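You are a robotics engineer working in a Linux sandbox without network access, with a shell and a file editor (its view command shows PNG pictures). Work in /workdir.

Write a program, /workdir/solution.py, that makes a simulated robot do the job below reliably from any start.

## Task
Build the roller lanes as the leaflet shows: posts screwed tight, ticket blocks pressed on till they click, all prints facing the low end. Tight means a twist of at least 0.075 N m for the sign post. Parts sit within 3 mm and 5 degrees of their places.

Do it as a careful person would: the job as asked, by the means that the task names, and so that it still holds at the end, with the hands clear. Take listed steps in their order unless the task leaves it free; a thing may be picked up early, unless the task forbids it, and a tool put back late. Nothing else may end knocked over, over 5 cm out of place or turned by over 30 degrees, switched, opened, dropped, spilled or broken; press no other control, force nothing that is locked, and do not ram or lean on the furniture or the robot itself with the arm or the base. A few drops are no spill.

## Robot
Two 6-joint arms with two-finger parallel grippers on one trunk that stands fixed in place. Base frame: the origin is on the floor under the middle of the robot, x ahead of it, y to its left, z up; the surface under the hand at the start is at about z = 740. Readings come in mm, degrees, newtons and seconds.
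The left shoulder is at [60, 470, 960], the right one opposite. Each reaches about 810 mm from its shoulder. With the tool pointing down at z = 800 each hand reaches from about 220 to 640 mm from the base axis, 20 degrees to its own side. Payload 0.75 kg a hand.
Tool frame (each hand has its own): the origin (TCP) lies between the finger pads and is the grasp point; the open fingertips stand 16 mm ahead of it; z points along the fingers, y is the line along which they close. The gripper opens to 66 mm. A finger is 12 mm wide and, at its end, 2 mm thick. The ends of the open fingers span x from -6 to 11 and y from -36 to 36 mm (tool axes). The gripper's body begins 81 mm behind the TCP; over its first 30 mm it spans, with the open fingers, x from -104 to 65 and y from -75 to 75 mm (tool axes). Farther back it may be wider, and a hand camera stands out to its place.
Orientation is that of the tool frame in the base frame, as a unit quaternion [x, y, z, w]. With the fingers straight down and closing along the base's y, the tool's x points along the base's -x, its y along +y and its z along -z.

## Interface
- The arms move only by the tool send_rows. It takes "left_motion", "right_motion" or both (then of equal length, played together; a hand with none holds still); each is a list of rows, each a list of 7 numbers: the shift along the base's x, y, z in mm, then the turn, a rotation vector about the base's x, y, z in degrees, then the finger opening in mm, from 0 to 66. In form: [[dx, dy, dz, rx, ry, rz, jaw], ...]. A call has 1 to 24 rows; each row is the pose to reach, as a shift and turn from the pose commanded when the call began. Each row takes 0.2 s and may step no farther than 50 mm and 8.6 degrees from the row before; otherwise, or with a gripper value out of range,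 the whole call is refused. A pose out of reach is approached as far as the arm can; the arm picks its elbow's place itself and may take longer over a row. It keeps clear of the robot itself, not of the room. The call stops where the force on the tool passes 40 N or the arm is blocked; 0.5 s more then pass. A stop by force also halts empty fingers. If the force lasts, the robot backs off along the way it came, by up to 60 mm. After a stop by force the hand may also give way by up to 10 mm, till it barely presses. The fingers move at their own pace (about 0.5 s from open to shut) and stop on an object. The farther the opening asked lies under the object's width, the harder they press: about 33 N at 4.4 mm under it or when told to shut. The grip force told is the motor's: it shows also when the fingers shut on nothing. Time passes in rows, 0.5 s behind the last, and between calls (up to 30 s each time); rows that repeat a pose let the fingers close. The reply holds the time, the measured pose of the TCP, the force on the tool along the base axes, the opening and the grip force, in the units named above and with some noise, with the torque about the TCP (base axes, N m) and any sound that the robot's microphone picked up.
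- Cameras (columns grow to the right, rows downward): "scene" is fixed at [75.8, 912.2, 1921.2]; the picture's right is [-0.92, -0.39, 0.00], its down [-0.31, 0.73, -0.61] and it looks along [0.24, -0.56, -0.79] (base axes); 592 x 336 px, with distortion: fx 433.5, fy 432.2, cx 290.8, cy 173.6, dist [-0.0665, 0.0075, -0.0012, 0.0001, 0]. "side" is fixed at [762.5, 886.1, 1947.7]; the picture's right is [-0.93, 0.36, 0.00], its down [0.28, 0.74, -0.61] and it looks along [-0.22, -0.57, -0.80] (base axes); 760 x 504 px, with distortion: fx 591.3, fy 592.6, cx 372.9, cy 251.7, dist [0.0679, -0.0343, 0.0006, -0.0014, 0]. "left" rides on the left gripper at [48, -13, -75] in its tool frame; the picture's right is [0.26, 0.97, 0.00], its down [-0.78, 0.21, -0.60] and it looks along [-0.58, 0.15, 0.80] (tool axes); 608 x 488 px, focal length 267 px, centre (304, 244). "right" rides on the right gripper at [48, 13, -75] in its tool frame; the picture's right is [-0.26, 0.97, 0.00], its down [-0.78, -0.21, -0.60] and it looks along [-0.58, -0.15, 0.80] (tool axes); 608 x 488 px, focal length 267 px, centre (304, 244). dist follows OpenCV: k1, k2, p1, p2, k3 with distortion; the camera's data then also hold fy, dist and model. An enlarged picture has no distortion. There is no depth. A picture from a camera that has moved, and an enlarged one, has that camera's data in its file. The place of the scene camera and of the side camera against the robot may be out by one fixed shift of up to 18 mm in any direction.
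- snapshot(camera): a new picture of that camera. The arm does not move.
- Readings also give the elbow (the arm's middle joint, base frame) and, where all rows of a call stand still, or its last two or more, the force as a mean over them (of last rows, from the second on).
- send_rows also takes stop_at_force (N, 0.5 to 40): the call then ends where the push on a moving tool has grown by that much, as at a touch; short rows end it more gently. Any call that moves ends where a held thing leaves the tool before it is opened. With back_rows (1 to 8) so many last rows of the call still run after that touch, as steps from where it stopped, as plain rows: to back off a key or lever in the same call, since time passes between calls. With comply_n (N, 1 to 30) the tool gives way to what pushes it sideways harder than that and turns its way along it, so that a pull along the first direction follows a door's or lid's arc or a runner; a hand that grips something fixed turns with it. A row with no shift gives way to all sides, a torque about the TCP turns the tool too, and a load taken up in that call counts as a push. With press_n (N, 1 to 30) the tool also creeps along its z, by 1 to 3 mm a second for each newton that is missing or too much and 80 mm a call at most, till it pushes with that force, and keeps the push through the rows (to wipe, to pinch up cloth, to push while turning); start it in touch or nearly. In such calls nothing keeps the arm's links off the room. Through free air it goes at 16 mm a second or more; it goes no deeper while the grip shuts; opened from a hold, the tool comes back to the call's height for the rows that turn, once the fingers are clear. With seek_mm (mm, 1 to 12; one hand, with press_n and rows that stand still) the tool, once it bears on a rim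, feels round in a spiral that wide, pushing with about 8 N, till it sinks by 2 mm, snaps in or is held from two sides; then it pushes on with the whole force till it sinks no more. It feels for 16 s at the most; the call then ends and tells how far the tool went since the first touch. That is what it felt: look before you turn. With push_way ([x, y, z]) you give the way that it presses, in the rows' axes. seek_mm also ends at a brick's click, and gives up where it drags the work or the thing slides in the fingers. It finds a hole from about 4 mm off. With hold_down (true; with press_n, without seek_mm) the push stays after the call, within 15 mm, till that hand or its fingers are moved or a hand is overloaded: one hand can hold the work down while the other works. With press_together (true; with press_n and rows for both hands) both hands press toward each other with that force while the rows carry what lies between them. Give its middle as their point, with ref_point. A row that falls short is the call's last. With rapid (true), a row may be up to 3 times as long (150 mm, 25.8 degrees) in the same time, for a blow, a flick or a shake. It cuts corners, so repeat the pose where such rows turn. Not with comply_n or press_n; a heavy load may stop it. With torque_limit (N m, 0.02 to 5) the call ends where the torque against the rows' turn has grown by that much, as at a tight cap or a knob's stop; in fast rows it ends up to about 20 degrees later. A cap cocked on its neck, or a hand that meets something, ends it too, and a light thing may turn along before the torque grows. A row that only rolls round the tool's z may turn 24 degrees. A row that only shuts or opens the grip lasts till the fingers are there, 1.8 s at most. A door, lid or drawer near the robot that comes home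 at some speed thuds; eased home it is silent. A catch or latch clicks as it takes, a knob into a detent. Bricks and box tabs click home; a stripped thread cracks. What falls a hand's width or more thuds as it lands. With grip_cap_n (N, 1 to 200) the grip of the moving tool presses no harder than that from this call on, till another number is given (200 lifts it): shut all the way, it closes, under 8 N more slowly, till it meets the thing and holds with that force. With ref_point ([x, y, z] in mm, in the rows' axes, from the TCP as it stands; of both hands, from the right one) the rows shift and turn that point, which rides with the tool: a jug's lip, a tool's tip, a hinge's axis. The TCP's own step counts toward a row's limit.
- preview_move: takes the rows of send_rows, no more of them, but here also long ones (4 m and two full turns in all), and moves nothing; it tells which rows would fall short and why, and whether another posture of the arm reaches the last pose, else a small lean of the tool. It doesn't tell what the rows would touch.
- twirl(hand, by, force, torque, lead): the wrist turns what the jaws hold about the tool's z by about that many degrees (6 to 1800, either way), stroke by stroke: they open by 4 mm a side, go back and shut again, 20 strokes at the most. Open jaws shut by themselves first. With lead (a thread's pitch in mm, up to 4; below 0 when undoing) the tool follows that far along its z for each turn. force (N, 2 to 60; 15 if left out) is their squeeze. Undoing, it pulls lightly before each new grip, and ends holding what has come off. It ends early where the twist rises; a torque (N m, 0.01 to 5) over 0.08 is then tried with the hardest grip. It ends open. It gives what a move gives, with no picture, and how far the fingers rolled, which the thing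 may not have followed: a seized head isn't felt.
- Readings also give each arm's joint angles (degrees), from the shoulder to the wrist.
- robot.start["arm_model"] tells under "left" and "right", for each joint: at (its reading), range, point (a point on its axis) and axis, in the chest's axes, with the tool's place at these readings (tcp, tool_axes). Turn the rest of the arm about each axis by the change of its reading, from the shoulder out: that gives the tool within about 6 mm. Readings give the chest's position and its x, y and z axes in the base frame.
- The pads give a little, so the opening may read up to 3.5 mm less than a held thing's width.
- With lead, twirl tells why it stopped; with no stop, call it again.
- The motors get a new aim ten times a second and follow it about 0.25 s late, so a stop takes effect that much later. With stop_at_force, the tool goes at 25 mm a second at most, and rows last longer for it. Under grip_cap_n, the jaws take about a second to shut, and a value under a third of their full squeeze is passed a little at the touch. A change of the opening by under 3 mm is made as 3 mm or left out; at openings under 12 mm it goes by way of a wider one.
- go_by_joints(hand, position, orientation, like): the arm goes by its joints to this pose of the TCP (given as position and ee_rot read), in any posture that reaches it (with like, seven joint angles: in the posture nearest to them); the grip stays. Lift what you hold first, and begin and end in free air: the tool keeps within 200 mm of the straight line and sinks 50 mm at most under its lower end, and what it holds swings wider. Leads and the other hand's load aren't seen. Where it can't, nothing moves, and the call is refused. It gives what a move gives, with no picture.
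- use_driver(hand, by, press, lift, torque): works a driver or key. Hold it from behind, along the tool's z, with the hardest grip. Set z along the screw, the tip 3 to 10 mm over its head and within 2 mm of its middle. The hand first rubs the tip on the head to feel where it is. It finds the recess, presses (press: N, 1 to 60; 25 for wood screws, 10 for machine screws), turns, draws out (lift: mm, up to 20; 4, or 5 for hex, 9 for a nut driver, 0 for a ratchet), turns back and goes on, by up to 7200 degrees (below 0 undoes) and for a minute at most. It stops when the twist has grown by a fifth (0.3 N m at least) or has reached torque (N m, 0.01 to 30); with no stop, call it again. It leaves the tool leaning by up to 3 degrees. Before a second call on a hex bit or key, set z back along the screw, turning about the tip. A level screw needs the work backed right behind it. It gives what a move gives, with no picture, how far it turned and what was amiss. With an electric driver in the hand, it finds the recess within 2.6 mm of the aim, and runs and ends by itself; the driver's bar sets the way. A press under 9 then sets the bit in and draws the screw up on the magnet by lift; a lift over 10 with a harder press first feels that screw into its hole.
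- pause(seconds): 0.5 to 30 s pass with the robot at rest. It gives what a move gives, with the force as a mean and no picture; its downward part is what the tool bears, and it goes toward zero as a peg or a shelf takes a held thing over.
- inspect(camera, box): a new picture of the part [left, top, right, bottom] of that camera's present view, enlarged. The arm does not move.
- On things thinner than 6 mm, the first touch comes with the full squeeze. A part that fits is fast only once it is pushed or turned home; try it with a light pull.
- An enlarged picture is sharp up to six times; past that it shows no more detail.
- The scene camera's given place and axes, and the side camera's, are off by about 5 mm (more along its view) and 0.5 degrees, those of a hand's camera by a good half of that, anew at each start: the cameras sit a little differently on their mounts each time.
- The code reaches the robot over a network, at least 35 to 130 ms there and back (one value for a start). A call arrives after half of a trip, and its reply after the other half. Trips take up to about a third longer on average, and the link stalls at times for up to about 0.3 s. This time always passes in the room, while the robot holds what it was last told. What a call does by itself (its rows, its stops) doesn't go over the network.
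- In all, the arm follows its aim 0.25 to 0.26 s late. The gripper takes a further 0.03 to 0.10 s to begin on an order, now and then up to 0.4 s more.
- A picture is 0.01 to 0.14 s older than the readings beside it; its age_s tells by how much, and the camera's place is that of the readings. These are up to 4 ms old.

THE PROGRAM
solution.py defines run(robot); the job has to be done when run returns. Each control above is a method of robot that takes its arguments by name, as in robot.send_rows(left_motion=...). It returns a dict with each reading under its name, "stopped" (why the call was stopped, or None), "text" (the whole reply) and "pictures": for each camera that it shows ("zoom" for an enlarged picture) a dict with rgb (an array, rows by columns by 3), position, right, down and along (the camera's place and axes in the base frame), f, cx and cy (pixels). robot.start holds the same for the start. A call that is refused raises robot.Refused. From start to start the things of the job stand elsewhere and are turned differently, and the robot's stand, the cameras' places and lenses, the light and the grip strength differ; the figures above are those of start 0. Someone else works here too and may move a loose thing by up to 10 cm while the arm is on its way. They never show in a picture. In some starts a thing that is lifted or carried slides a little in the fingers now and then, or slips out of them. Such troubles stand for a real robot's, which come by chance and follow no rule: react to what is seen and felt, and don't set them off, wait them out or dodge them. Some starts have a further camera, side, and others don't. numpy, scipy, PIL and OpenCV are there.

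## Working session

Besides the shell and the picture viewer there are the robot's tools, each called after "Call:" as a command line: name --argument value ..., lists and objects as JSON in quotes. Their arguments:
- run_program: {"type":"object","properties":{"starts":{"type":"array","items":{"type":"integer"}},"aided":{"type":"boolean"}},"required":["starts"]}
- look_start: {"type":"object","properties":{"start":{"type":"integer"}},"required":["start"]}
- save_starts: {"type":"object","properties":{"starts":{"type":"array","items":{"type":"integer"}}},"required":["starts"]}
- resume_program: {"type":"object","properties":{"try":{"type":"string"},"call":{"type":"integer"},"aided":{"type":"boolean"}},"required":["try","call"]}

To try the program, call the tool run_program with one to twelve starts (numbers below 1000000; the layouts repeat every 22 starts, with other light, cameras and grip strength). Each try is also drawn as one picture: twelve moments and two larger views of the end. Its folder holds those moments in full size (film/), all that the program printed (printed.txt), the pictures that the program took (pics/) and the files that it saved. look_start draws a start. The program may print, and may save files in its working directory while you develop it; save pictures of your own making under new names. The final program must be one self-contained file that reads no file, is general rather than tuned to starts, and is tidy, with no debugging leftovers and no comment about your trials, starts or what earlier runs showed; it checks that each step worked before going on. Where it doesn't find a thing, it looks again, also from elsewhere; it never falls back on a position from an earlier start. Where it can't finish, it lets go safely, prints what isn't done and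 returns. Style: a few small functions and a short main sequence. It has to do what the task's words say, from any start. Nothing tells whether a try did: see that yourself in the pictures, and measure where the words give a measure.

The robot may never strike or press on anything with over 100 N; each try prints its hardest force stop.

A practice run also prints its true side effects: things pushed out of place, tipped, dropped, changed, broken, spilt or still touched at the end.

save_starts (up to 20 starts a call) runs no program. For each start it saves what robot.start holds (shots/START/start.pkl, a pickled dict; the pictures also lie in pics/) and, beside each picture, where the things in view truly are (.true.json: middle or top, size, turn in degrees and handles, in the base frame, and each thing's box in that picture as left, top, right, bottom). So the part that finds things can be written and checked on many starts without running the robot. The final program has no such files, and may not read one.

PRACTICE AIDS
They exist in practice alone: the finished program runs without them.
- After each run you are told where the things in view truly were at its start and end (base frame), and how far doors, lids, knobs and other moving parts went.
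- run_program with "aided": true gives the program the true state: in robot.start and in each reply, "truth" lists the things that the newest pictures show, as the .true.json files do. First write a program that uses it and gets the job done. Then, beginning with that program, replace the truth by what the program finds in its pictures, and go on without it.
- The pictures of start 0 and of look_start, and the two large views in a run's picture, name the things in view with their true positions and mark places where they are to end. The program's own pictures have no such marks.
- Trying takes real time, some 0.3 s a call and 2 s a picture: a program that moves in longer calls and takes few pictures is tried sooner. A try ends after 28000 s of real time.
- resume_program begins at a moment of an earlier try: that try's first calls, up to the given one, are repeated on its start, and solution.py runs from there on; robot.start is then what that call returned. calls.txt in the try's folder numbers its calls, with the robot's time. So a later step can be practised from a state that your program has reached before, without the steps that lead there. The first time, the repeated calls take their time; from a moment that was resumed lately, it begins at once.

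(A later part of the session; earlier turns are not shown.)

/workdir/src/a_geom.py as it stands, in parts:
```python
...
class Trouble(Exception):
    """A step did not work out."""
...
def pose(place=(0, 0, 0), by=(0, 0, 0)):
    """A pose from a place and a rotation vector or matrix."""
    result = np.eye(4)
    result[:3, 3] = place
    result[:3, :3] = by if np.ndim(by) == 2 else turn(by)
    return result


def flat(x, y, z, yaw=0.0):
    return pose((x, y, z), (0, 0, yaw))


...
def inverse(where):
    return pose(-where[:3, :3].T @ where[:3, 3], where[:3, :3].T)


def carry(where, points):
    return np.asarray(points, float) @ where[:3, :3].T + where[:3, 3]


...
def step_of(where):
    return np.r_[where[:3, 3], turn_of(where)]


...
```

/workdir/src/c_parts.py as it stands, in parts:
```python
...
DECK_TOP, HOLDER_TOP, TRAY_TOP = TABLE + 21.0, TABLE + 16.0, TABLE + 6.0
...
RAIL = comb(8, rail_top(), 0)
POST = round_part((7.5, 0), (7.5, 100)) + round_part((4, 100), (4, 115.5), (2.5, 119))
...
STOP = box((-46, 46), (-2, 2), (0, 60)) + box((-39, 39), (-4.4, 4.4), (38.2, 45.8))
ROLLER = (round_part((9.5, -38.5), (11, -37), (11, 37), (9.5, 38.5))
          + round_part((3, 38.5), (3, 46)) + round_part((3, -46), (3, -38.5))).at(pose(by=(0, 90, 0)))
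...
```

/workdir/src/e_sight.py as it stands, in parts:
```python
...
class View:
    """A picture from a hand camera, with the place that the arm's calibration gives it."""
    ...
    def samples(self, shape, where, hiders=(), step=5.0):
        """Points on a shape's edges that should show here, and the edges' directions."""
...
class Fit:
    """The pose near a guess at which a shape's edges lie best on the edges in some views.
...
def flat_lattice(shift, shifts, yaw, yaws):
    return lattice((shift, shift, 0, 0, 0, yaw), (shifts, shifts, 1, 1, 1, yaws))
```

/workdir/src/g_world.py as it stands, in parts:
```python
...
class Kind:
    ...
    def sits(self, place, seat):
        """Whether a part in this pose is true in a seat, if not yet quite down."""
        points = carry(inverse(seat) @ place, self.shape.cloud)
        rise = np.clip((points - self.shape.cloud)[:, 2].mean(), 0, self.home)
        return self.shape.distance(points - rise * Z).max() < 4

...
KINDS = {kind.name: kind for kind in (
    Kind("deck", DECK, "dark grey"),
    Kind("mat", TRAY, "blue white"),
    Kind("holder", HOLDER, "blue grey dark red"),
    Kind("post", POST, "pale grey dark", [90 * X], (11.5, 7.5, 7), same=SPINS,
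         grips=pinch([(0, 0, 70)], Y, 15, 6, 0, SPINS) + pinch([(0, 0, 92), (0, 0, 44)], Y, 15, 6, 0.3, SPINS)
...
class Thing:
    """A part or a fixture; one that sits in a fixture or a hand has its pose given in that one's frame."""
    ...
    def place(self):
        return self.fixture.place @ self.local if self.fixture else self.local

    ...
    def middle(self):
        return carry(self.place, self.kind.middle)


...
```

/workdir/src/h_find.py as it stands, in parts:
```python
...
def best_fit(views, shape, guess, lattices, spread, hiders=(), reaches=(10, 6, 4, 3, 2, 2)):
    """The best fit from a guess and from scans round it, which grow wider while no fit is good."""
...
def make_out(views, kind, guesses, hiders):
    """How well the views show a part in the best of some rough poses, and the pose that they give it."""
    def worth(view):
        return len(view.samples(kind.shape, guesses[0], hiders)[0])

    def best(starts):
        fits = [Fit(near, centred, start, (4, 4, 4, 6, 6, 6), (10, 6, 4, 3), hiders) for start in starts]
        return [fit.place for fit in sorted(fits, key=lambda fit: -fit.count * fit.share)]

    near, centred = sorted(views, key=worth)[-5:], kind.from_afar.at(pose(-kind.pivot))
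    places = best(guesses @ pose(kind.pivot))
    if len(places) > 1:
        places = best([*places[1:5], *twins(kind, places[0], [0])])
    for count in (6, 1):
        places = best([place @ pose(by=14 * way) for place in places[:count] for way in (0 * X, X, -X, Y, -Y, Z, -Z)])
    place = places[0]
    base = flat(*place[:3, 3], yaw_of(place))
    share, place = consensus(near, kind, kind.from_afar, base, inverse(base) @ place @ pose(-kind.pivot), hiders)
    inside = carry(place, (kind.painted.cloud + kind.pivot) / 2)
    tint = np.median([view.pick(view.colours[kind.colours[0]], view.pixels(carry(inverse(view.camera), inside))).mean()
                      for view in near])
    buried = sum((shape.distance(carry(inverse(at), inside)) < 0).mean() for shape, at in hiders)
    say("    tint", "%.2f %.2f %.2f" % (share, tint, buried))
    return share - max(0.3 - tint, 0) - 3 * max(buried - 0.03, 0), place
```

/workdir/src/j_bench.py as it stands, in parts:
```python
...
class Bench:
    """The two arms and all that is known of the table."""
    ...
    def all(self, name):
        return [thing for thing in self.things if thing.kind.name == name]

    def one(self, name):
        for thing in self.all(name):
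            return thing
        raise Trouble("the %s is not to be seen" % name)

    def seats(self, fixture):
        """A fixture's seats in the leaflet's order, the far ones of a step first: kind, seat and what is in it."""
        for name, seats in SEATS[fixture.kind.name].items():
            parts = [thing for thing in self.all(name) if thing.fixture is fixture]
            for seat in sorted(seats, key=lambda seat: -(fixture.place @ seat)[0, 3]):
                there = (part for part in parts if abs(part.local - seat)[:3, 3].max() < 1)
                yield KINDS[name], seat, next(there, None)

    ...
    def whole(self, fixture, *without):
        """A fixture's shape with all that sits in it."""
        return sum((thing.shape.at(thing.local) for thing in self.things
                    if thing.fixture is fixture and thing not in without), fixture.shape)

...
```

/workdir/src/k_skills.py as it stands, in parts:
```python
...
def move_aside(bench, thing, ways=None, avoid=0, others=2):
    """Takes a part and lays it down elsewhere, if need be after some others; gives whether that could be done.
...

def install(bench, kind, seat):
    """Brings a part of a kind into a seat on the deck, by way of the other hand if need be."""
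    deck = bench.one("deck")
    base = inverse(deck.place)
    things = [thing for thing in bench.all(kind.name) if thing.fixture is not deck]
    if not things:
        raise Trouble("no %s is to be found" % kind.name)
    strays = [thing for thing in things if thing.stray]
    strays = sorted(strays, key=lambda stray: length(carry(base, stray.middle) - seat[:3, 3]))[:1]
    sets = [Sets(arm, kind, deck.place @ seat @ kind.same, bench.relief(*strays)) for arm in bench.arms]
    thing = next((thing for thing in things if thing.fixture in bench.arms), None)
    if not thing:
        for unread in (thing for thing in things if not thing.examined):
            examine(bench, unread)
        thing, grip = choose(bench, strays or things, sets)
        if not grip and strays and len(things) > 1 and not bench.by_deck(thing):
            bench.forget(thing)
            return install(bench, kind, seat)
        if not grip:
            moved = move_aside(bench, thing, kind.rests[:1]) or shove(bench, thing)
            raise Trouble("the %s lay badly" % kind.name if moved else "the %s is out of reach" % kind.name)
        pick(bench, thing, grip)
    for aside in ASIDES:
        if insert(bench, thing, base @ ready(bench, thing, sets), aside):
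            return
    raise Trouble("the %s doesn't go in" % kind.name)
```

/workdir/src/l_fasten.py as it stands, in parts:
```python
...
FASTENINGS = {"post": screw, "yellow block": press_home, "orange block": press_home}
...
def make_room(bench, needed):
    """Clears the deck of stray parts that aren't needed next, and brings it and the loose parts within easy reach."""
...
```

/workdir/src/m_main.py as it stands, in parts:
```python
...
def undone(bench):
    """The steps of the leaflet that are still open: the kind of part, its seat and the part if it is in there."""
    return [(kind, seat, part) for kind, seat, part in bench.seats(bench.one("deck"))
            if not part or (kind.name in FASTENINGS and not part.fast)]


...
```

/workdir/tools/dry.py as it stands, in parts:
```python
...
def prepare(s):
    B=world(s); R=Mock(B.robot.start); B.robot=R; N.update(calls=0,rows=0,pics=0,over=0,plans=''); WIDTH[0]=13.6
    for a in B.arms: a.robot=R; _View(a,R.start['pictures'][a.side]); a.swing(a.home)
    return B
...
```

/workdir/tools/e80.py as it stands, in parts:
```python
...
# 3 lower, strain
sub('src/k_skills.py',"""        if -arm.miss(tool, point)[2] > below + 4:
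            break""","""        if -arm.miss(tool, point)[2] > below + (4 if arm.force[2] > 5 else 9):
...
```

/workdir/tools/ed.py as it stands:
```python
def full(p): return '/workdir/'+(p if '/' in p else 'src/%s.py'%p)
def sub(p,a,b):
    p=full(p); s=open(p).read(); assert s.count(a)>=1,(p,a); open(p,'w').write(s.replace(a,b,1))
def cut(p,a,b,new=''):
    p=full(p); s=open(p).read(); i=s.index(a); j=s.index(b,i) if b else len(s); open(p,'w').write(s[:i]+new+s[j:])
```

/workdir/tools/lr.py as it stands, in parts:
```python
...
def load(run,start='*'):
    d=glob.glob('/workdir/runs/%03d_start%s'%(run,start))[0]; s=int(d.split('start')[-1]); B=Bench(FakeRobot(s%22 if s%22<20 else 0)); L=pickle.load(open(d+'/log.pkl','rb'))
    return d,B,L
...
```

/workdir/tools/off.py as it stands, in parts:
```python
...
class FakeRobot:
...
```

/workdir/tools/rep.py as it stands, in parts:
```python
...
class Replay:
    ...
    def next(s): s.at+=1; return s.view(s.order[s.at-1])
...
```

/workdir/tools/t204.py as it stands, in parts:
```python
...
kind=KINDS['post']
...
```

View /workdir/tmp/m.jpg

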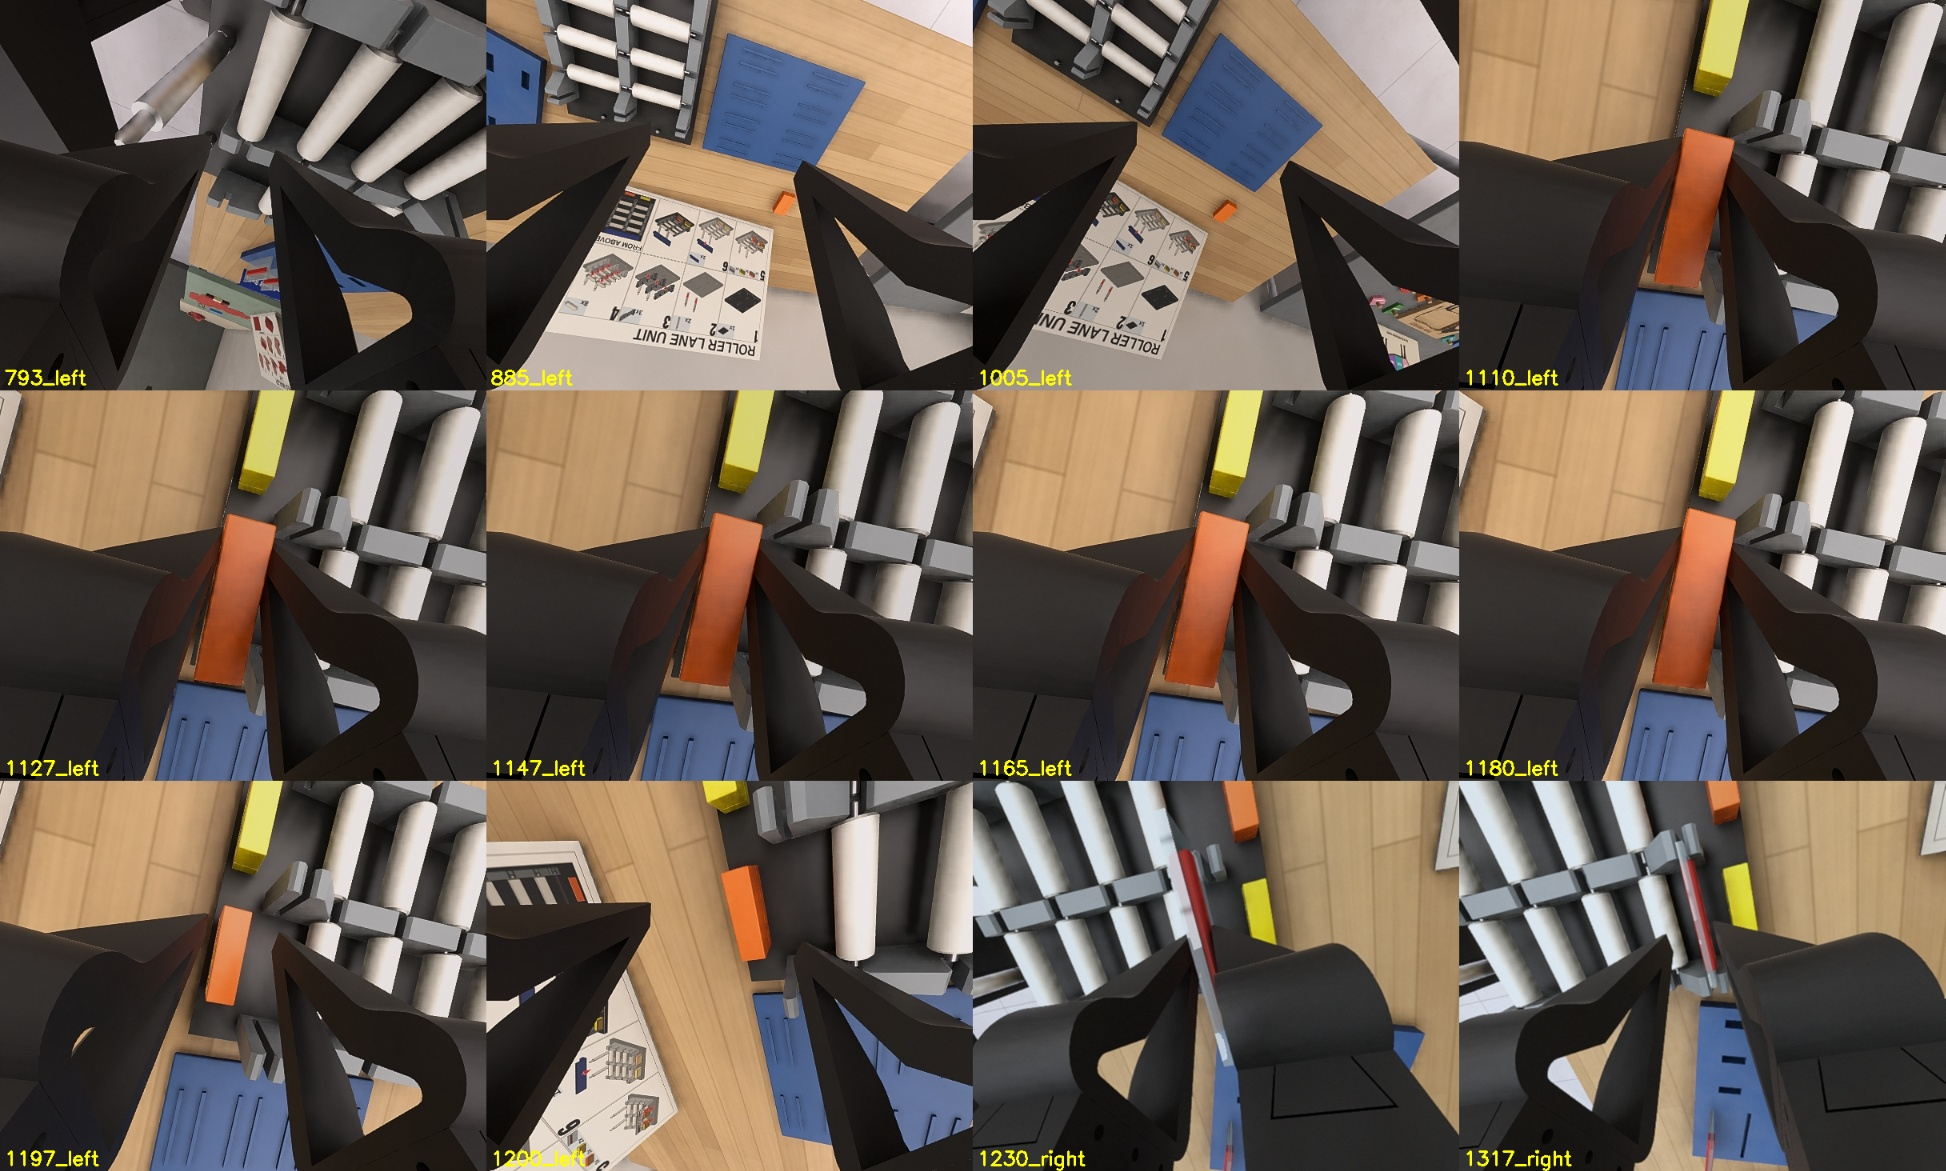

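```bash
cd /workdir/tools; cat > t203.py <<'E'
from lr import *
def mk(B,f):
    c=json.load(open(f)); A=B.arms['right' in f.split('/')[-1]]
    v=View(A,dict(c,rgb=cv2.imread(f[:-4]+'png')[...,::-1],f=c.get('f',267),cx=c.get('cx',304),cy=c.get('cy',244)))
    cam=pose(c['position'],Rotation.from_matrix(np.column_stack([c[k] for k in('right','down','along')])).as_matrix())
    v.__class__=type('V',(View,),dict(camera=cam)); return v
d='/workdir/runs/059_start203/pics/'; B=Bench(FakeRobot(0))
deck=Thing(KINDS['deck'],flat(412,13,DECK_TOP,90)); B.things=[deck]; B.things+=[Thing(k,seat,deck) for k,seat,_ in B.seats(deck) if k.name in('post','rail','roller')]
rail=max(B.all('rail'),key=lambda t:t.middle[1])
lo,hi=map(int,sys.argv[1:3])
for f in sorted(glob.glob(d+'*.json'),key=lambda f:int(f.split('/')[-1].split('_')[0])):
    n=int(f.split('/')[-1].split('_')[0])
    if not lo<=n<=hi or 'zoom' in f: continue
    v=mk(B,f)
    if len(v.samples(rail.shape,rail.place)[0])<40: continue
    fit=best_fit([v],B.whole(deck,rail),deck.place,[flat_lattice(40,27,6,5)],(20,20,20,5,5,5),reaches=(16,10,6,4,3,2,2))
    if fit.share<.5: continue
    seat=fit.place@rail.local; g=Fit([v],rail.shape,seat,(3,3,3,4,4,4),(8,5,3,2,2),[(B.whole(deck,rail),fit.place)])
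    print(f.split('/')[-1],'%.2f %.2f'%(fit.share,g.share),g.count,step_of(inverse(seat)@g.place).round(1),flush=True)
E
(python3 t203.py 600 1100 > ../tmp/a.txt 2>&1 & python3 t203.py 1101 1460 > ../tmp/b.txt 2>&1; wait); cat ../tmp/a.txt ../tmp/b.txt
```

```text
671_left.json 0.54 0.30 96 [ 0.   0.   0.4 -0.1 -0.4 -0.1]
706_left.json 0.57 0.68 230 [-0.   0.4  0.3 -0.1  0.1  0. ]
729_left.json 0.58 0.49 143 [ 0.3  0.1 -0.  -0.1 -0.2  0.1]
733_left.json 0.51 0.69 113 [-2.4 -0.2 -0.2 -0.1  0.5  0.3]
793_left.json 0.52 0.90 85 [ 0.1 -0.1  0.1 -0.6  0.   0.2]
844_right.json 0.62 0.84 109 [-0.   0.1 -0.4 -0.3 -0.3 -0.1]
879_left.json 0.75 0.77 37 [-0.8  2.6  0.4 -0.9 -2.   0.6]
885_left.json 0.79 0.83 105 [ 0.1  0.3  0.1 -0.5  0.  -0. ]
887_left.json 0.61 0.80 115 [-0.5  0.7 -0.1  0.2  2.8 -0.6]
898_right.json 0.76 0.81 62 [ 0.2  0.5  0.2 -0.6 -0.7 -0.3]
900_right.json 0.60 0.47 48 [ 0.2  0.6  0.  -0.1 -0.4 -0.1]
1005_left.json 0.80 0.74 86 [-0.2  0.4 -0.1 -0.4  2.6 -0.1]
1007_left.json 0.67 0.91 133 [-0.4  0.9 -0.   0.1  1.3 -0. ]
1018_right.json 0.66 0.58 70 [-0.9  0.1  0.9 -0.7 -0.3 -0.4]
1020_right.json 0.63 0.15 15 [-0.7  0.4 -0.1 -1.5 -0.8 -1.8]
1061_right.json 0.65 0.24 39 [-0.2 -0.5 -1.2 -1.  -0.3 -1.7]
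1083_right.json 0.60 0.80 119 [ 0.4  0.6  0.4  0.  -0.8  0. ]
1110_left.json 0.52 0.29 69 [-0.1  0.9  0.1 -0.1 -0.   0.2]
1180_left.json 0.51 0.22 52 [0.1 1.4 0.6 0.4 0.2 0.4]
1200_left.json 0.59 0.31 59 [ 2.3  0.  -0.3  0.1 -3.1 -0.5]
1321_left.json 0.74 0.55 100 [ 1.1  0.5  1.1  0.2  1.3 -0.1]
1323_left.json 0.62 0.66 100 [ 0.7  0.3 -0.1  0.3 -0.7 -0. ]
1326_left.json 0.61 0.55 72 [-1.   0.5  0.6  0.  -1.7  0.3]
1328_left.json 0.69 0.54 82 [ 1.4  0.1  0.3  0.6 -0.7 -0.1]
1330_left.json 0.61 0.24 43 [-0.1  0.6 -0.8 -0.4  1.1 -1.7]
1334_right.json 0.64 0.57 90 [ 1.5 -0.3  0.1 -0.7  6.4 -0.5]
1336_right.json 0.67 0.41 55 [ 1.8  0.7  1.   0.4  4.8 -0.5]
1338_right.json 0.77 0.67 71 [2.3 1.1 1.  0.6 5.1 0.4]
1340_right.json 0.68 0.46 56 [ 1.6  0.8  1.2 -0.   5.5 -0.2]
1342_right.json 0.74 0.58 58 [ 0.8  0.5  1.   0.1  4.4 -0.8]
1353_left.json 0.55 0.34 20 [ 0.   0.3 -0.9  1.4 -0.4 -0.4]
1359_left.json 0.75 0.47 64 [ 3.4 -0.7  0.3 -0.4 -0.5 -0.5]
1361_left.json 0.56 0.89 131 [ 1.8  0.7  0.8  0.   6.6 -0.1]
1372_right.json 0.76 0.81 66 [1.  0.6 0.8 0.4 6.9 0.4]
1374_right.json 0.58 0.42 47 [ 0.7 -0.1  2.1 -0.9  6.5 -1.1]
1378_left.json 0.70 0.77 114 [ 3.  -0.2  0.3  0.2  4.3 -0.5]
1380_left.json 0.76 0.87 139 [ 1.1  0.4  1.   0.   8.  -0.1]
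1382_left.json 0.75 0.82 102 [ 1.2  0.4  0.3 -0.1  6.8  0.1]
1384_left.json 0.73 0.42 71 [ 4.1 -0.1  0.5  0.1 -4.3 -0.6]
1386_left.json 0.76 0.53 70 [ 0.   0.3  0.2 -0.3 -5.2  0.4]
1391_right.json 0.75 0.77 113 [ 1.6 -0.   1.   0.   6.5 -0.2]
1393_right.json 0.70 0.84 128 [ 1.5 -0.   0.7  0.1  7.  -0.2]
1395_right.json 0.74 0.82 115 [ 1.4 -0.2  0.3 -0.3  7.2 -0.1]
1397_right.json 0.72 0.81 98 [ 1.1  0.9  1.2  0.6  6.5 -0. ]
1399_right.json 0.71 0.42 50 [ 1.2  0.4  0.3  0.5 -2.6 -0.1]
1403_left.json 0.55 0.52 166 [ 0.4 -0.3  0.2  0.1  0.2 -0.1]
```

```bash
cd /workdir; python3 - <<'E'
import cv2,numpy as np,json
d='runs/059_start203/pics/'
ims=[]
for n in '1007_left 1323_left 1361_left 1380_left 1393_right 1382_left'.split():
    c=json.load(open(d+n+'.json')); R=np.array([c[k] for k in('right','down','along')]); p=R@(np.array([400,70,785])-c['position']); u,v=p[:2]/p[2]*267+(304,244); h=int(150*267/p[2])
    im=cv2.imread(d+n+'.png'); im=cv2.resize(cv2.getRectSubPix(im,(2*h,2*h),(float(u),float(v))),(600,600),interpolation=cv2.INTER_CUBIC); cv2.putText(im,n,(5,590),0,.8,(0,255,255),2); ims.append(im)
m=np.vstack([np.hstack(ims[i:i+3]) for i in range(0,6,3)]); cv2.imwrite('tmp/m.jpg',m)
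E
sed -n 1,34p src/c_parts.py; sed -n 70,83p src/g_world.py; grep -n "class Relief" -A45 src/g_world.py
```

```text
# ---------------------------------------------------------------- the gripper and the parts

@lru_cache(maxsize=64)
def fingers(opening):
    tip = np.vstack([corners((-4, 10), (-1, 2.5), [17]), corners((-16, 21), (5, 22), [-40])])
    root = np.vstack([corners((-17.5, 16), (4, 15), [-18]), corners((-19.5, 22), (5.5, 27), [-38]),
                      corners((-17, 26), (6, 25), [-42]), corners((-17, 26), (7.5, 25), [-55]),
                      corners((-17, 22), (9.5, 27), [-72])])
    return Shape([(part + [0, opening / 2, 0]) * [1, side, 1] for part in (tip, root) for side in (-1, 1)])


def rail_top():
    points = [(-105, 53), (-102.5, 55.5), (-99, 55.5), (-96.5, 53), (-96.5, 5), (-91.5, 5), (-91.5, 53),
              (-89, 55.5), (-83, 55.5)]
    for y, z in AXLES:
        points += [(y - 6, z + 13.5), (y - 3.5, z + 11), (y - 3.5, z - 3), (y + 3.5, z - 3), (y + 3.5, z + 11),
                   (y + 6, z + 13.5)]
    return points + [(102.5, 46.5), (105, 44)]


DECK_TOP, HOLDER_TOP, TRAY_TOP = TABLE + 21.0, TABLE + 16.0, TABLE + 6.0
LANES, RAIL_LINES, STUD_LINE, PIN_LINE, STOP_LINE = (-48, 48), (-96, 0, 96), 126, -127, -94
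AXLES = [(-60 + 48 * k, 18 + 5 * k) for k in range(4)]

STUD, PIN = round_part((4, 0), (4, 10.5), (3, 11.5)), round_part((4, 0), (4, 10), (2.5, 14))
DECK = sum([rectangle((x - 5.5, x + 5.5), ys, 0) for x in RAIL_LINES for ys in ((37.5, 82.5), (-79.5, -50.5))]
           + [peg.at(flat(x, y, 0)) for peg, y in ((STUD, STUD_LINE), (PIN, PIN_LINE)) for x in LANES],
           box((-112, 112), (-140, 140), (-18, 0)))
HOLDER = box((-20, 240), (-110, 110), (-16, 0))
RIBS = Shape([corners((-92, 92), (-95, 95), (0, 8.9))])
TRAY = box((-100, 100), (-125, 125), (0, 6)) + RIBS
RAIL = comb(8, rail_top(), 0)
        """Whether the open hand in this grip stays clear of the part itself."""
        return apart(hand(self.opening(k)), self.grips[k], self.shape, np.eye(4)) > 1.5


ROLLS, SPINS = spins(X, 15), spins(Z, 15)
BLOCK_GRIPS = (pinch([(0, 0, 21)], Y, 18, 6) + pinch([(x, 0, 24) for x in (-18, -9, 0, 9, 18)], Y, 18, 8, 0.4)
               + pinch([(x, 0, 28) for x in (-12, 0, 12)], Y, 18, 10, 1, step=5)
               + pinch([(x, 0, 16) for x in (-18, 0, 18)], Z, 32, 11, 0.2)
               + pinch([(x, y, 16) for x in (-18, 0, 18) for y in (-4, 4)], Z, 32, 11, 0.7)
               + pinch([(x, y, 16) for x in (-24, 24) for y in (-3, 3)], Z, 32, 11, 1.2)
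               + pinch([(0, y, 16) for y in (-3, 3)], X, 60, 11, 2))
RAIL_HEIGHTS = (-86, 55.5), (-36, 35), (12, 40), (60, 45), (96, 46.5)
BLOCK_RESTS = [0 * X, 90 * X, 90 * Y, 180 * X, -90 * X, -90 * Y]
BLOCK_MARKS = [((0, -9, 16), 24 * X, 12 * Z, 1), ((0, 9, 16), 12 * Z, 24 * X, -1),
155:class Relief:
156-    """The heights of things over the table and the shapes in the air, for a quick test of where a hand may be."""
157-    give = 8
158-
159-    def __init__(self, things, ground, aloft=()):
160-        tops = heights(things, ground)
161-        self.tops, self.aloft = {margin: grown(tops, margin) for margin in (0, 2, 4, 10)}, aloft
162-
163-    def room(self, points, margin=10):
164-        """How far some points keep above all that is there, or within a margin beside them."""
165-        above = points[:, 2] - under(self.tops[margin], points)
166-        beside = [shape.distance(carry(inverse(at), points)).min(initial=np.inf) for shape, at in self.aloft]
167-        return min([above.min(initial=np.inf), *beside])
168-
169-    def admits(self, tool, opening, least=0.5, margin=2):
170-        return (self.room(carry(tool, fingers(opening).cloud), margin) > least
171-                and self.room(carry(tool, PALM_POINTS), 10 if margin else 4) > 5)
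172-
173-
174-class Nook(Relief):
175-    """The true shapes round a part, for a slow test that finds room for the hand where a small gap has to do."""
176-    give = 4
177-
178-    def __init__(self, things, ground, part, gap):
179-        near = [thing for thing in things if apart(thing.shape, thing.place, part.shape, part.place) < 200]
180-        super().__init__([], ground, [(thing.shape, thing.place) for thing in near])
181-        ridges = np.vstack([carry(thing.place, thing.shape.cloud) for thing in things])
182-        self.ridges = ridges[(ridges[:, 2] > part.middle[2] - 5) & (length(ridges - part.middle) < 260)]
183-        self.rough, self.gap = Relief(things, ground), gap
184-
185-    def admits(self, tool, opening, least=0.5, margin=0):
186-        tips = carry(tool, fingers(opening).cloud)
187-        return (self.rough.room(tips, 0) > -25 and self.rough.room(carry(tool, PALM_POINTS), 0) > 0
188-                and PALM.distance(ridges := carry(inverse(tool), self.ridges)).min(initial=99) > self.gap + 2.5
189-                and fingers(opening).distance(ridges).min(initial=99) > self.gap and self.room(tips, 0) > least)
```

View /workdir/tmp/m.jpg

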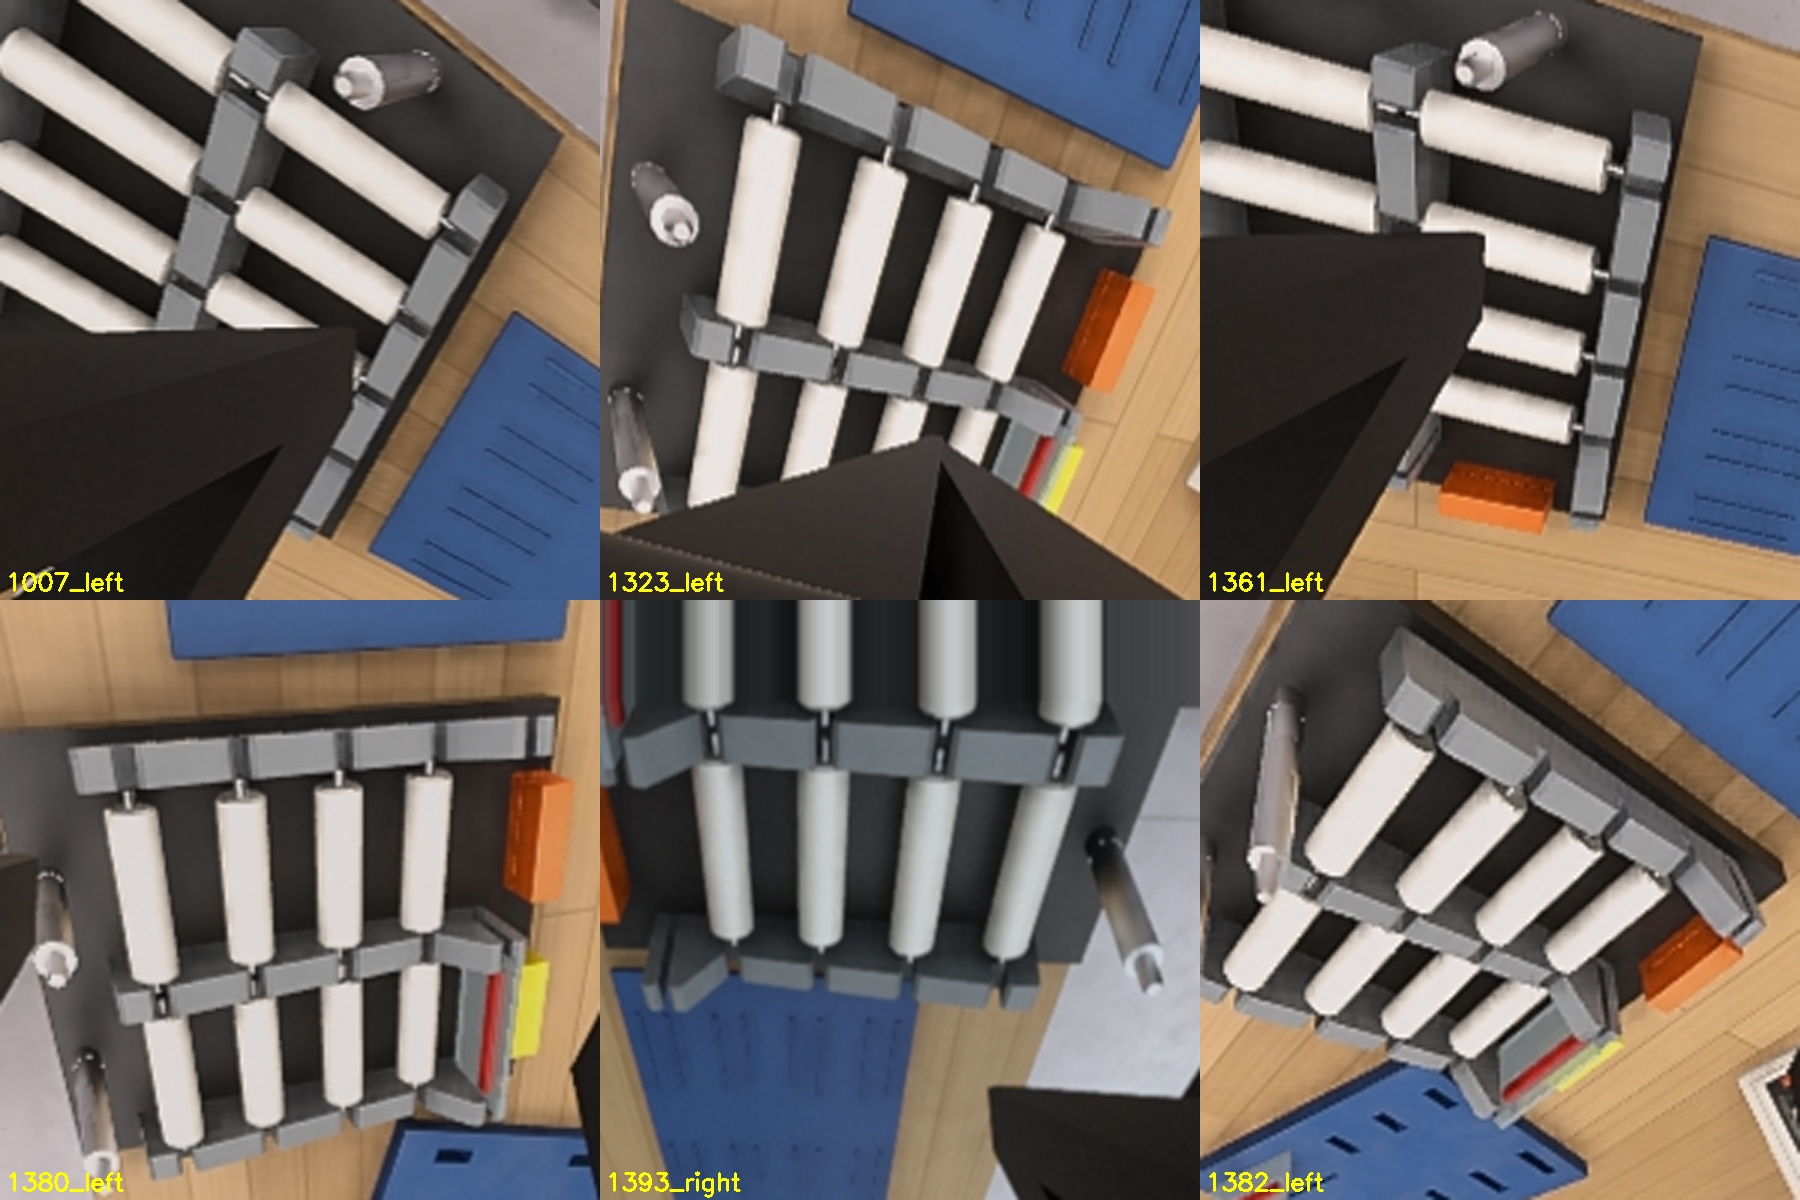

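```bash
cd /workdir/tools; python3 - <<'E'
from ed import *
sub('h_find','''    inside = carry(place, (kind.painted.cloud + kind.pivot) / 2)
''','''    if kind.shape is POST and guesses[0][2, 2] > 0.9999 and kind.sits(place, guesses[0]):
        return share + 0.1, place  # upright, a post mirrors the table and has no colour of its own
    inside = carry(place, (kind.painted.cloud + kind.pivot) / 2)
''')
sub('k_skills','''def install(bench, kind, seat):''','''def unburden(bench, seat):
    """Takes off the stops and rollers that rest on a rail which has to be set again."""
    resting = [part for kind, at, part in bench.seats(bench.one("deck"))
               if part and kind.shape in (ROLLER, STOP) and abs(at - seat)[0, 3] < 50]
    if any([move_aside(bench, part, part.kind.rests) for part in resting[::-1]]):
        raise Trouble("the rail had to be freed")


def install(bench, kind, seat):''')
sub('k_skills','''    strays = [thing for thing in things if thing.stray]
    strays = sorted(''','''    if kind.shape is RAIL:
        unburden(bench, seat)
    strays = [thing for thing in things if thing.stray]
    strays = sorted(''')
E
python3 t204.py | grep -E "True|False"; cat fuzz.py; grep -n "^RAIL\b" ../src/*.py; cat strip.py
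```

```text
0.7474170816435636 [-1.4  1.9  3.5  0.6  0.7 14.5] True
0.8211423122822062 [-0.1 -0.4 -0.5  0.5 -0.9 -0.2] True
"""mock recovery of one dropped part of some kinds at random places: looks for errors that aren't Troubles"""
from dry import *
import dry
def case(seed,name):
    r=np.random.default_rng(seed); s=int(r.choice([1,4,6,7,13,14,17])); B=prepare(s); deck=B.one('deck')
    for kind,seat,_ in list(B.seats(deck)):
        t=next(t for t in B.all(kind.name) if t.fixture is not deck)
        if kind.name==name: break
        t.fixture,t.local,t.fast=deck,seat,True
    tops=heights(B.lying(t),B.ground)
    while True:
        p=flat(r.uniform(280,680),r.uniform(-550,550),TABLE,r.uniform(0,360))@kind.rests[r.integers(len(kind.rests))]; c=carry(p,kind.shape.cloud)
        if under(tops,c).max()<TABLE+7 and under(B.table,c).all(): break
    if seed>=100:
        f=B.one(r.choice(['deck','deck','holder'])).middle+r.uniform(-150,150,3)
        p=flat(*f[:2],TABLE,r.uniform(0,360))@pose(by=r.normal(0,18,3))@kind.rests[r.integers(len(kind.rests))]; c=carry(p,kind.shape.cloud)
    t.fixture,t.local,t.stray=None,shifted(p,(under(tops,c)-c[:,2]).max()*UP),True; t0=time.time(); at=t.middle.round()
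    try: make_room(B,kind); install(B,kind,seat); res='OK'
    except Trouble as e: res="T %s %s deck %s"%(e,[f.name for f in traceback.extract_tb(e.__traceback__)][1:],step_of(deck.place)[[0,1,5]].round())
    except Exception: res='ERROR '+str([(f.name,f.lineno) for f in traceback.extract_tb(sys.exc_info()[2])])+repr(sys.exc_info()[1])
    print(seed,s,name,at,res,N['plans'],N['over'],'%.0fs'%(time.time()-t0),flush=True)
for seed in range(int(sys.argv[1]),int(sys.argv[2])):
    for name in sys.argv[3:]: case(seed,name)
../src/c_parts.py:34:RAIL = comb(8, rail_top(), 0)
"""src -> final file without the development calls"""
import glob,re,sys,ast
s=''.join(open(f).read() for f in sorted(glob.glob('/workdir/src/*.py')))
L=[l for l in s.split('\n') if not re.match(r'\s*(if [^:]*: )?(say|show|state|checkpoint|peek)\(',l) and not l.endswith('#dev')]
s=re.sub(r'\n{4,}','\n\n\n','\n'.join(L)); s=re.sub(r'\n+(# -{20})',r'\n\n\n\1',s)
open(sys.argv[1] if sys.argv[1:] else '/workdir/tmp/final.py','w').write(s); t=ast.parse(s)
print(len(s.split('\n')),'lines;',sum(len(l)>120 for l in s.split('\n')),'over 120;',re.findall(r'\b(?:say|show|state|checkpoint|peek)\(|truth',s))
names=[n.name for n in ast.walk(t) if isinstance(n,(ast.FunctionDef,ast.ClassDef))]+[x.id for n in t.body if isinstance(n,ast.Assign) for g in n.targets for x in ast.walk(g) if isinstance(x,ast.Name)]
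print('unused',[n for n in names if len(re.findall(r'\b%s\b'%n,s))<2 and not n.startswith('__')])
for f in ast.walk(t):
    if isinstance(f,ast.FunctionDef):
        st={n.id for n in ast.walk(f) if isinstance(n,ast.Name) and isinstance(n.ctx,ast.Store)}|{a.arg for a in f.args.args}; ld={n.id for n in ast.walk(f) if isinstance(n,ast.Name) and isinstance(n.ctx,ast.Load)}
        if st-ld-{'_','self'}: print('  unused in',f.name,st-ld-{'_','self'})
```

```bash
cd /workdir/tools; python3 - <<'E'
from ed import *
sub('k_skills','move_aside(bench, part, part.kind.rests) for','move_aside(bench, part, part.kind.rests, others=0) for')
E
cat > tun.py <<'E'
from dry import *
for s in map(int,sys.argv[1:]):
    B=prepare(s); deck=B.one('deck'); n=0
    for kind,seat,_ in list(B.seats(deck)):
        t=next(t for t in B.all(kind.name) if t.fixture is not deck)
        t.fixture,t.local,t.fast=deck,seat,kind.name in FASTENINGS
        if kind.name=='stop': break
    rail=sorted(B.all('rail'),key=lambda t:t.local[0,3])[-(s%2)]; seat=rail.local
    rail.local,rail.fixture,rail.stray=rail.place@pose((0,0,1),np.sign(seat[0,3])*7*Y),None,True; t0=time.time()
    for _ in range(2):
        try: make_room(B,rail.kind); install(B,rail.kind,seat); res='OK'
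        except Trouble as e: res='T %s'%e
        print(s,res,[k.name for k,_,_ in undone(B)],'%.0fs'%(time.time()-t0),flush=True)
E
(timeout 100 python3 tun.py 5 6 > ../tmp/a.txt 2>&1 & timeout 100 python3 tun.py 1 4 > ../tmp/b.txt 2>&1; wait); tail -n 8 ../tmp/a.txt ../tmp/b.txt
```

```text
==> ../tmp/a.txt <==
5 T the rail had to be freed ['rail', 'roller', 'roller', 'roller', 'roller', 'stop', 'header'] 6s
5 OK ['roller', 'roller', 'roller', 'roller', 'stop', 'header'] 7s
6 T the rail had to be freed ['rail', 'roller', 'roller', 'roller', 'roller', 'stop', 'header'] 6s
6 OK ['roller', 'roller', 'roller', 'roller', 'stop', 'header'] 7s

==> ../tmp/b.txt <==
1 T the rail had to be freed ['rail', 'roller', 'roller', 'roller', 'roller', 'stop', 'header'] 5s
1 OK ['roller', 'roller', 'roller', 'roller', 'stop', 'header'] 7s
4 T the rail had to be freed ['rail', 'roller', 'roller', 'roller', 'roller', 'stop', 'header'] 5s
4 OK ['roller', 'roller', 'roller', 'roller', 'stop', 'header'] 6s
```

```bash
cd /workdir/tools; python3 strip.py /workdir/solution.py; cd ..; diff bak/solution_058.py solution.py; cp solution.py bak/solution_060.py; cp -r src bak/src_r60; python3 -c "import solution"
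```

```text
2317 lines; 0 over 120; []
unused []
  unused in admits {'margin'}
1083a1084,1085
>     if kind.shape is POST and guesses[0][2, 2] > 0.9999 and kind.sits(place, guesses[0]):
>         return share + 0.1, place  # upright, a post mirrors the table and has no colour of its own
1958a1961,1968
> def unburden(bench, seat):
>     """Takes off the stops and rollers that rest on a rail which has to be set again."""
>     resting = [part for kind, at, part in bench.seats(bench.one("deck"))
>                if part and kind.shape in (ROLLER, STOP) and abs(at - seat)[0, 3] < 50]
>     if any([move_aside(bench, part, part.kind.rests, others=0) for part in resting[::-1]]):
>         raise Trouble("the rail had to be freed")
> 
> 
1965a1976,1977
>     if kind.shape is RAIL:
>         unburden(bench, seat)
```

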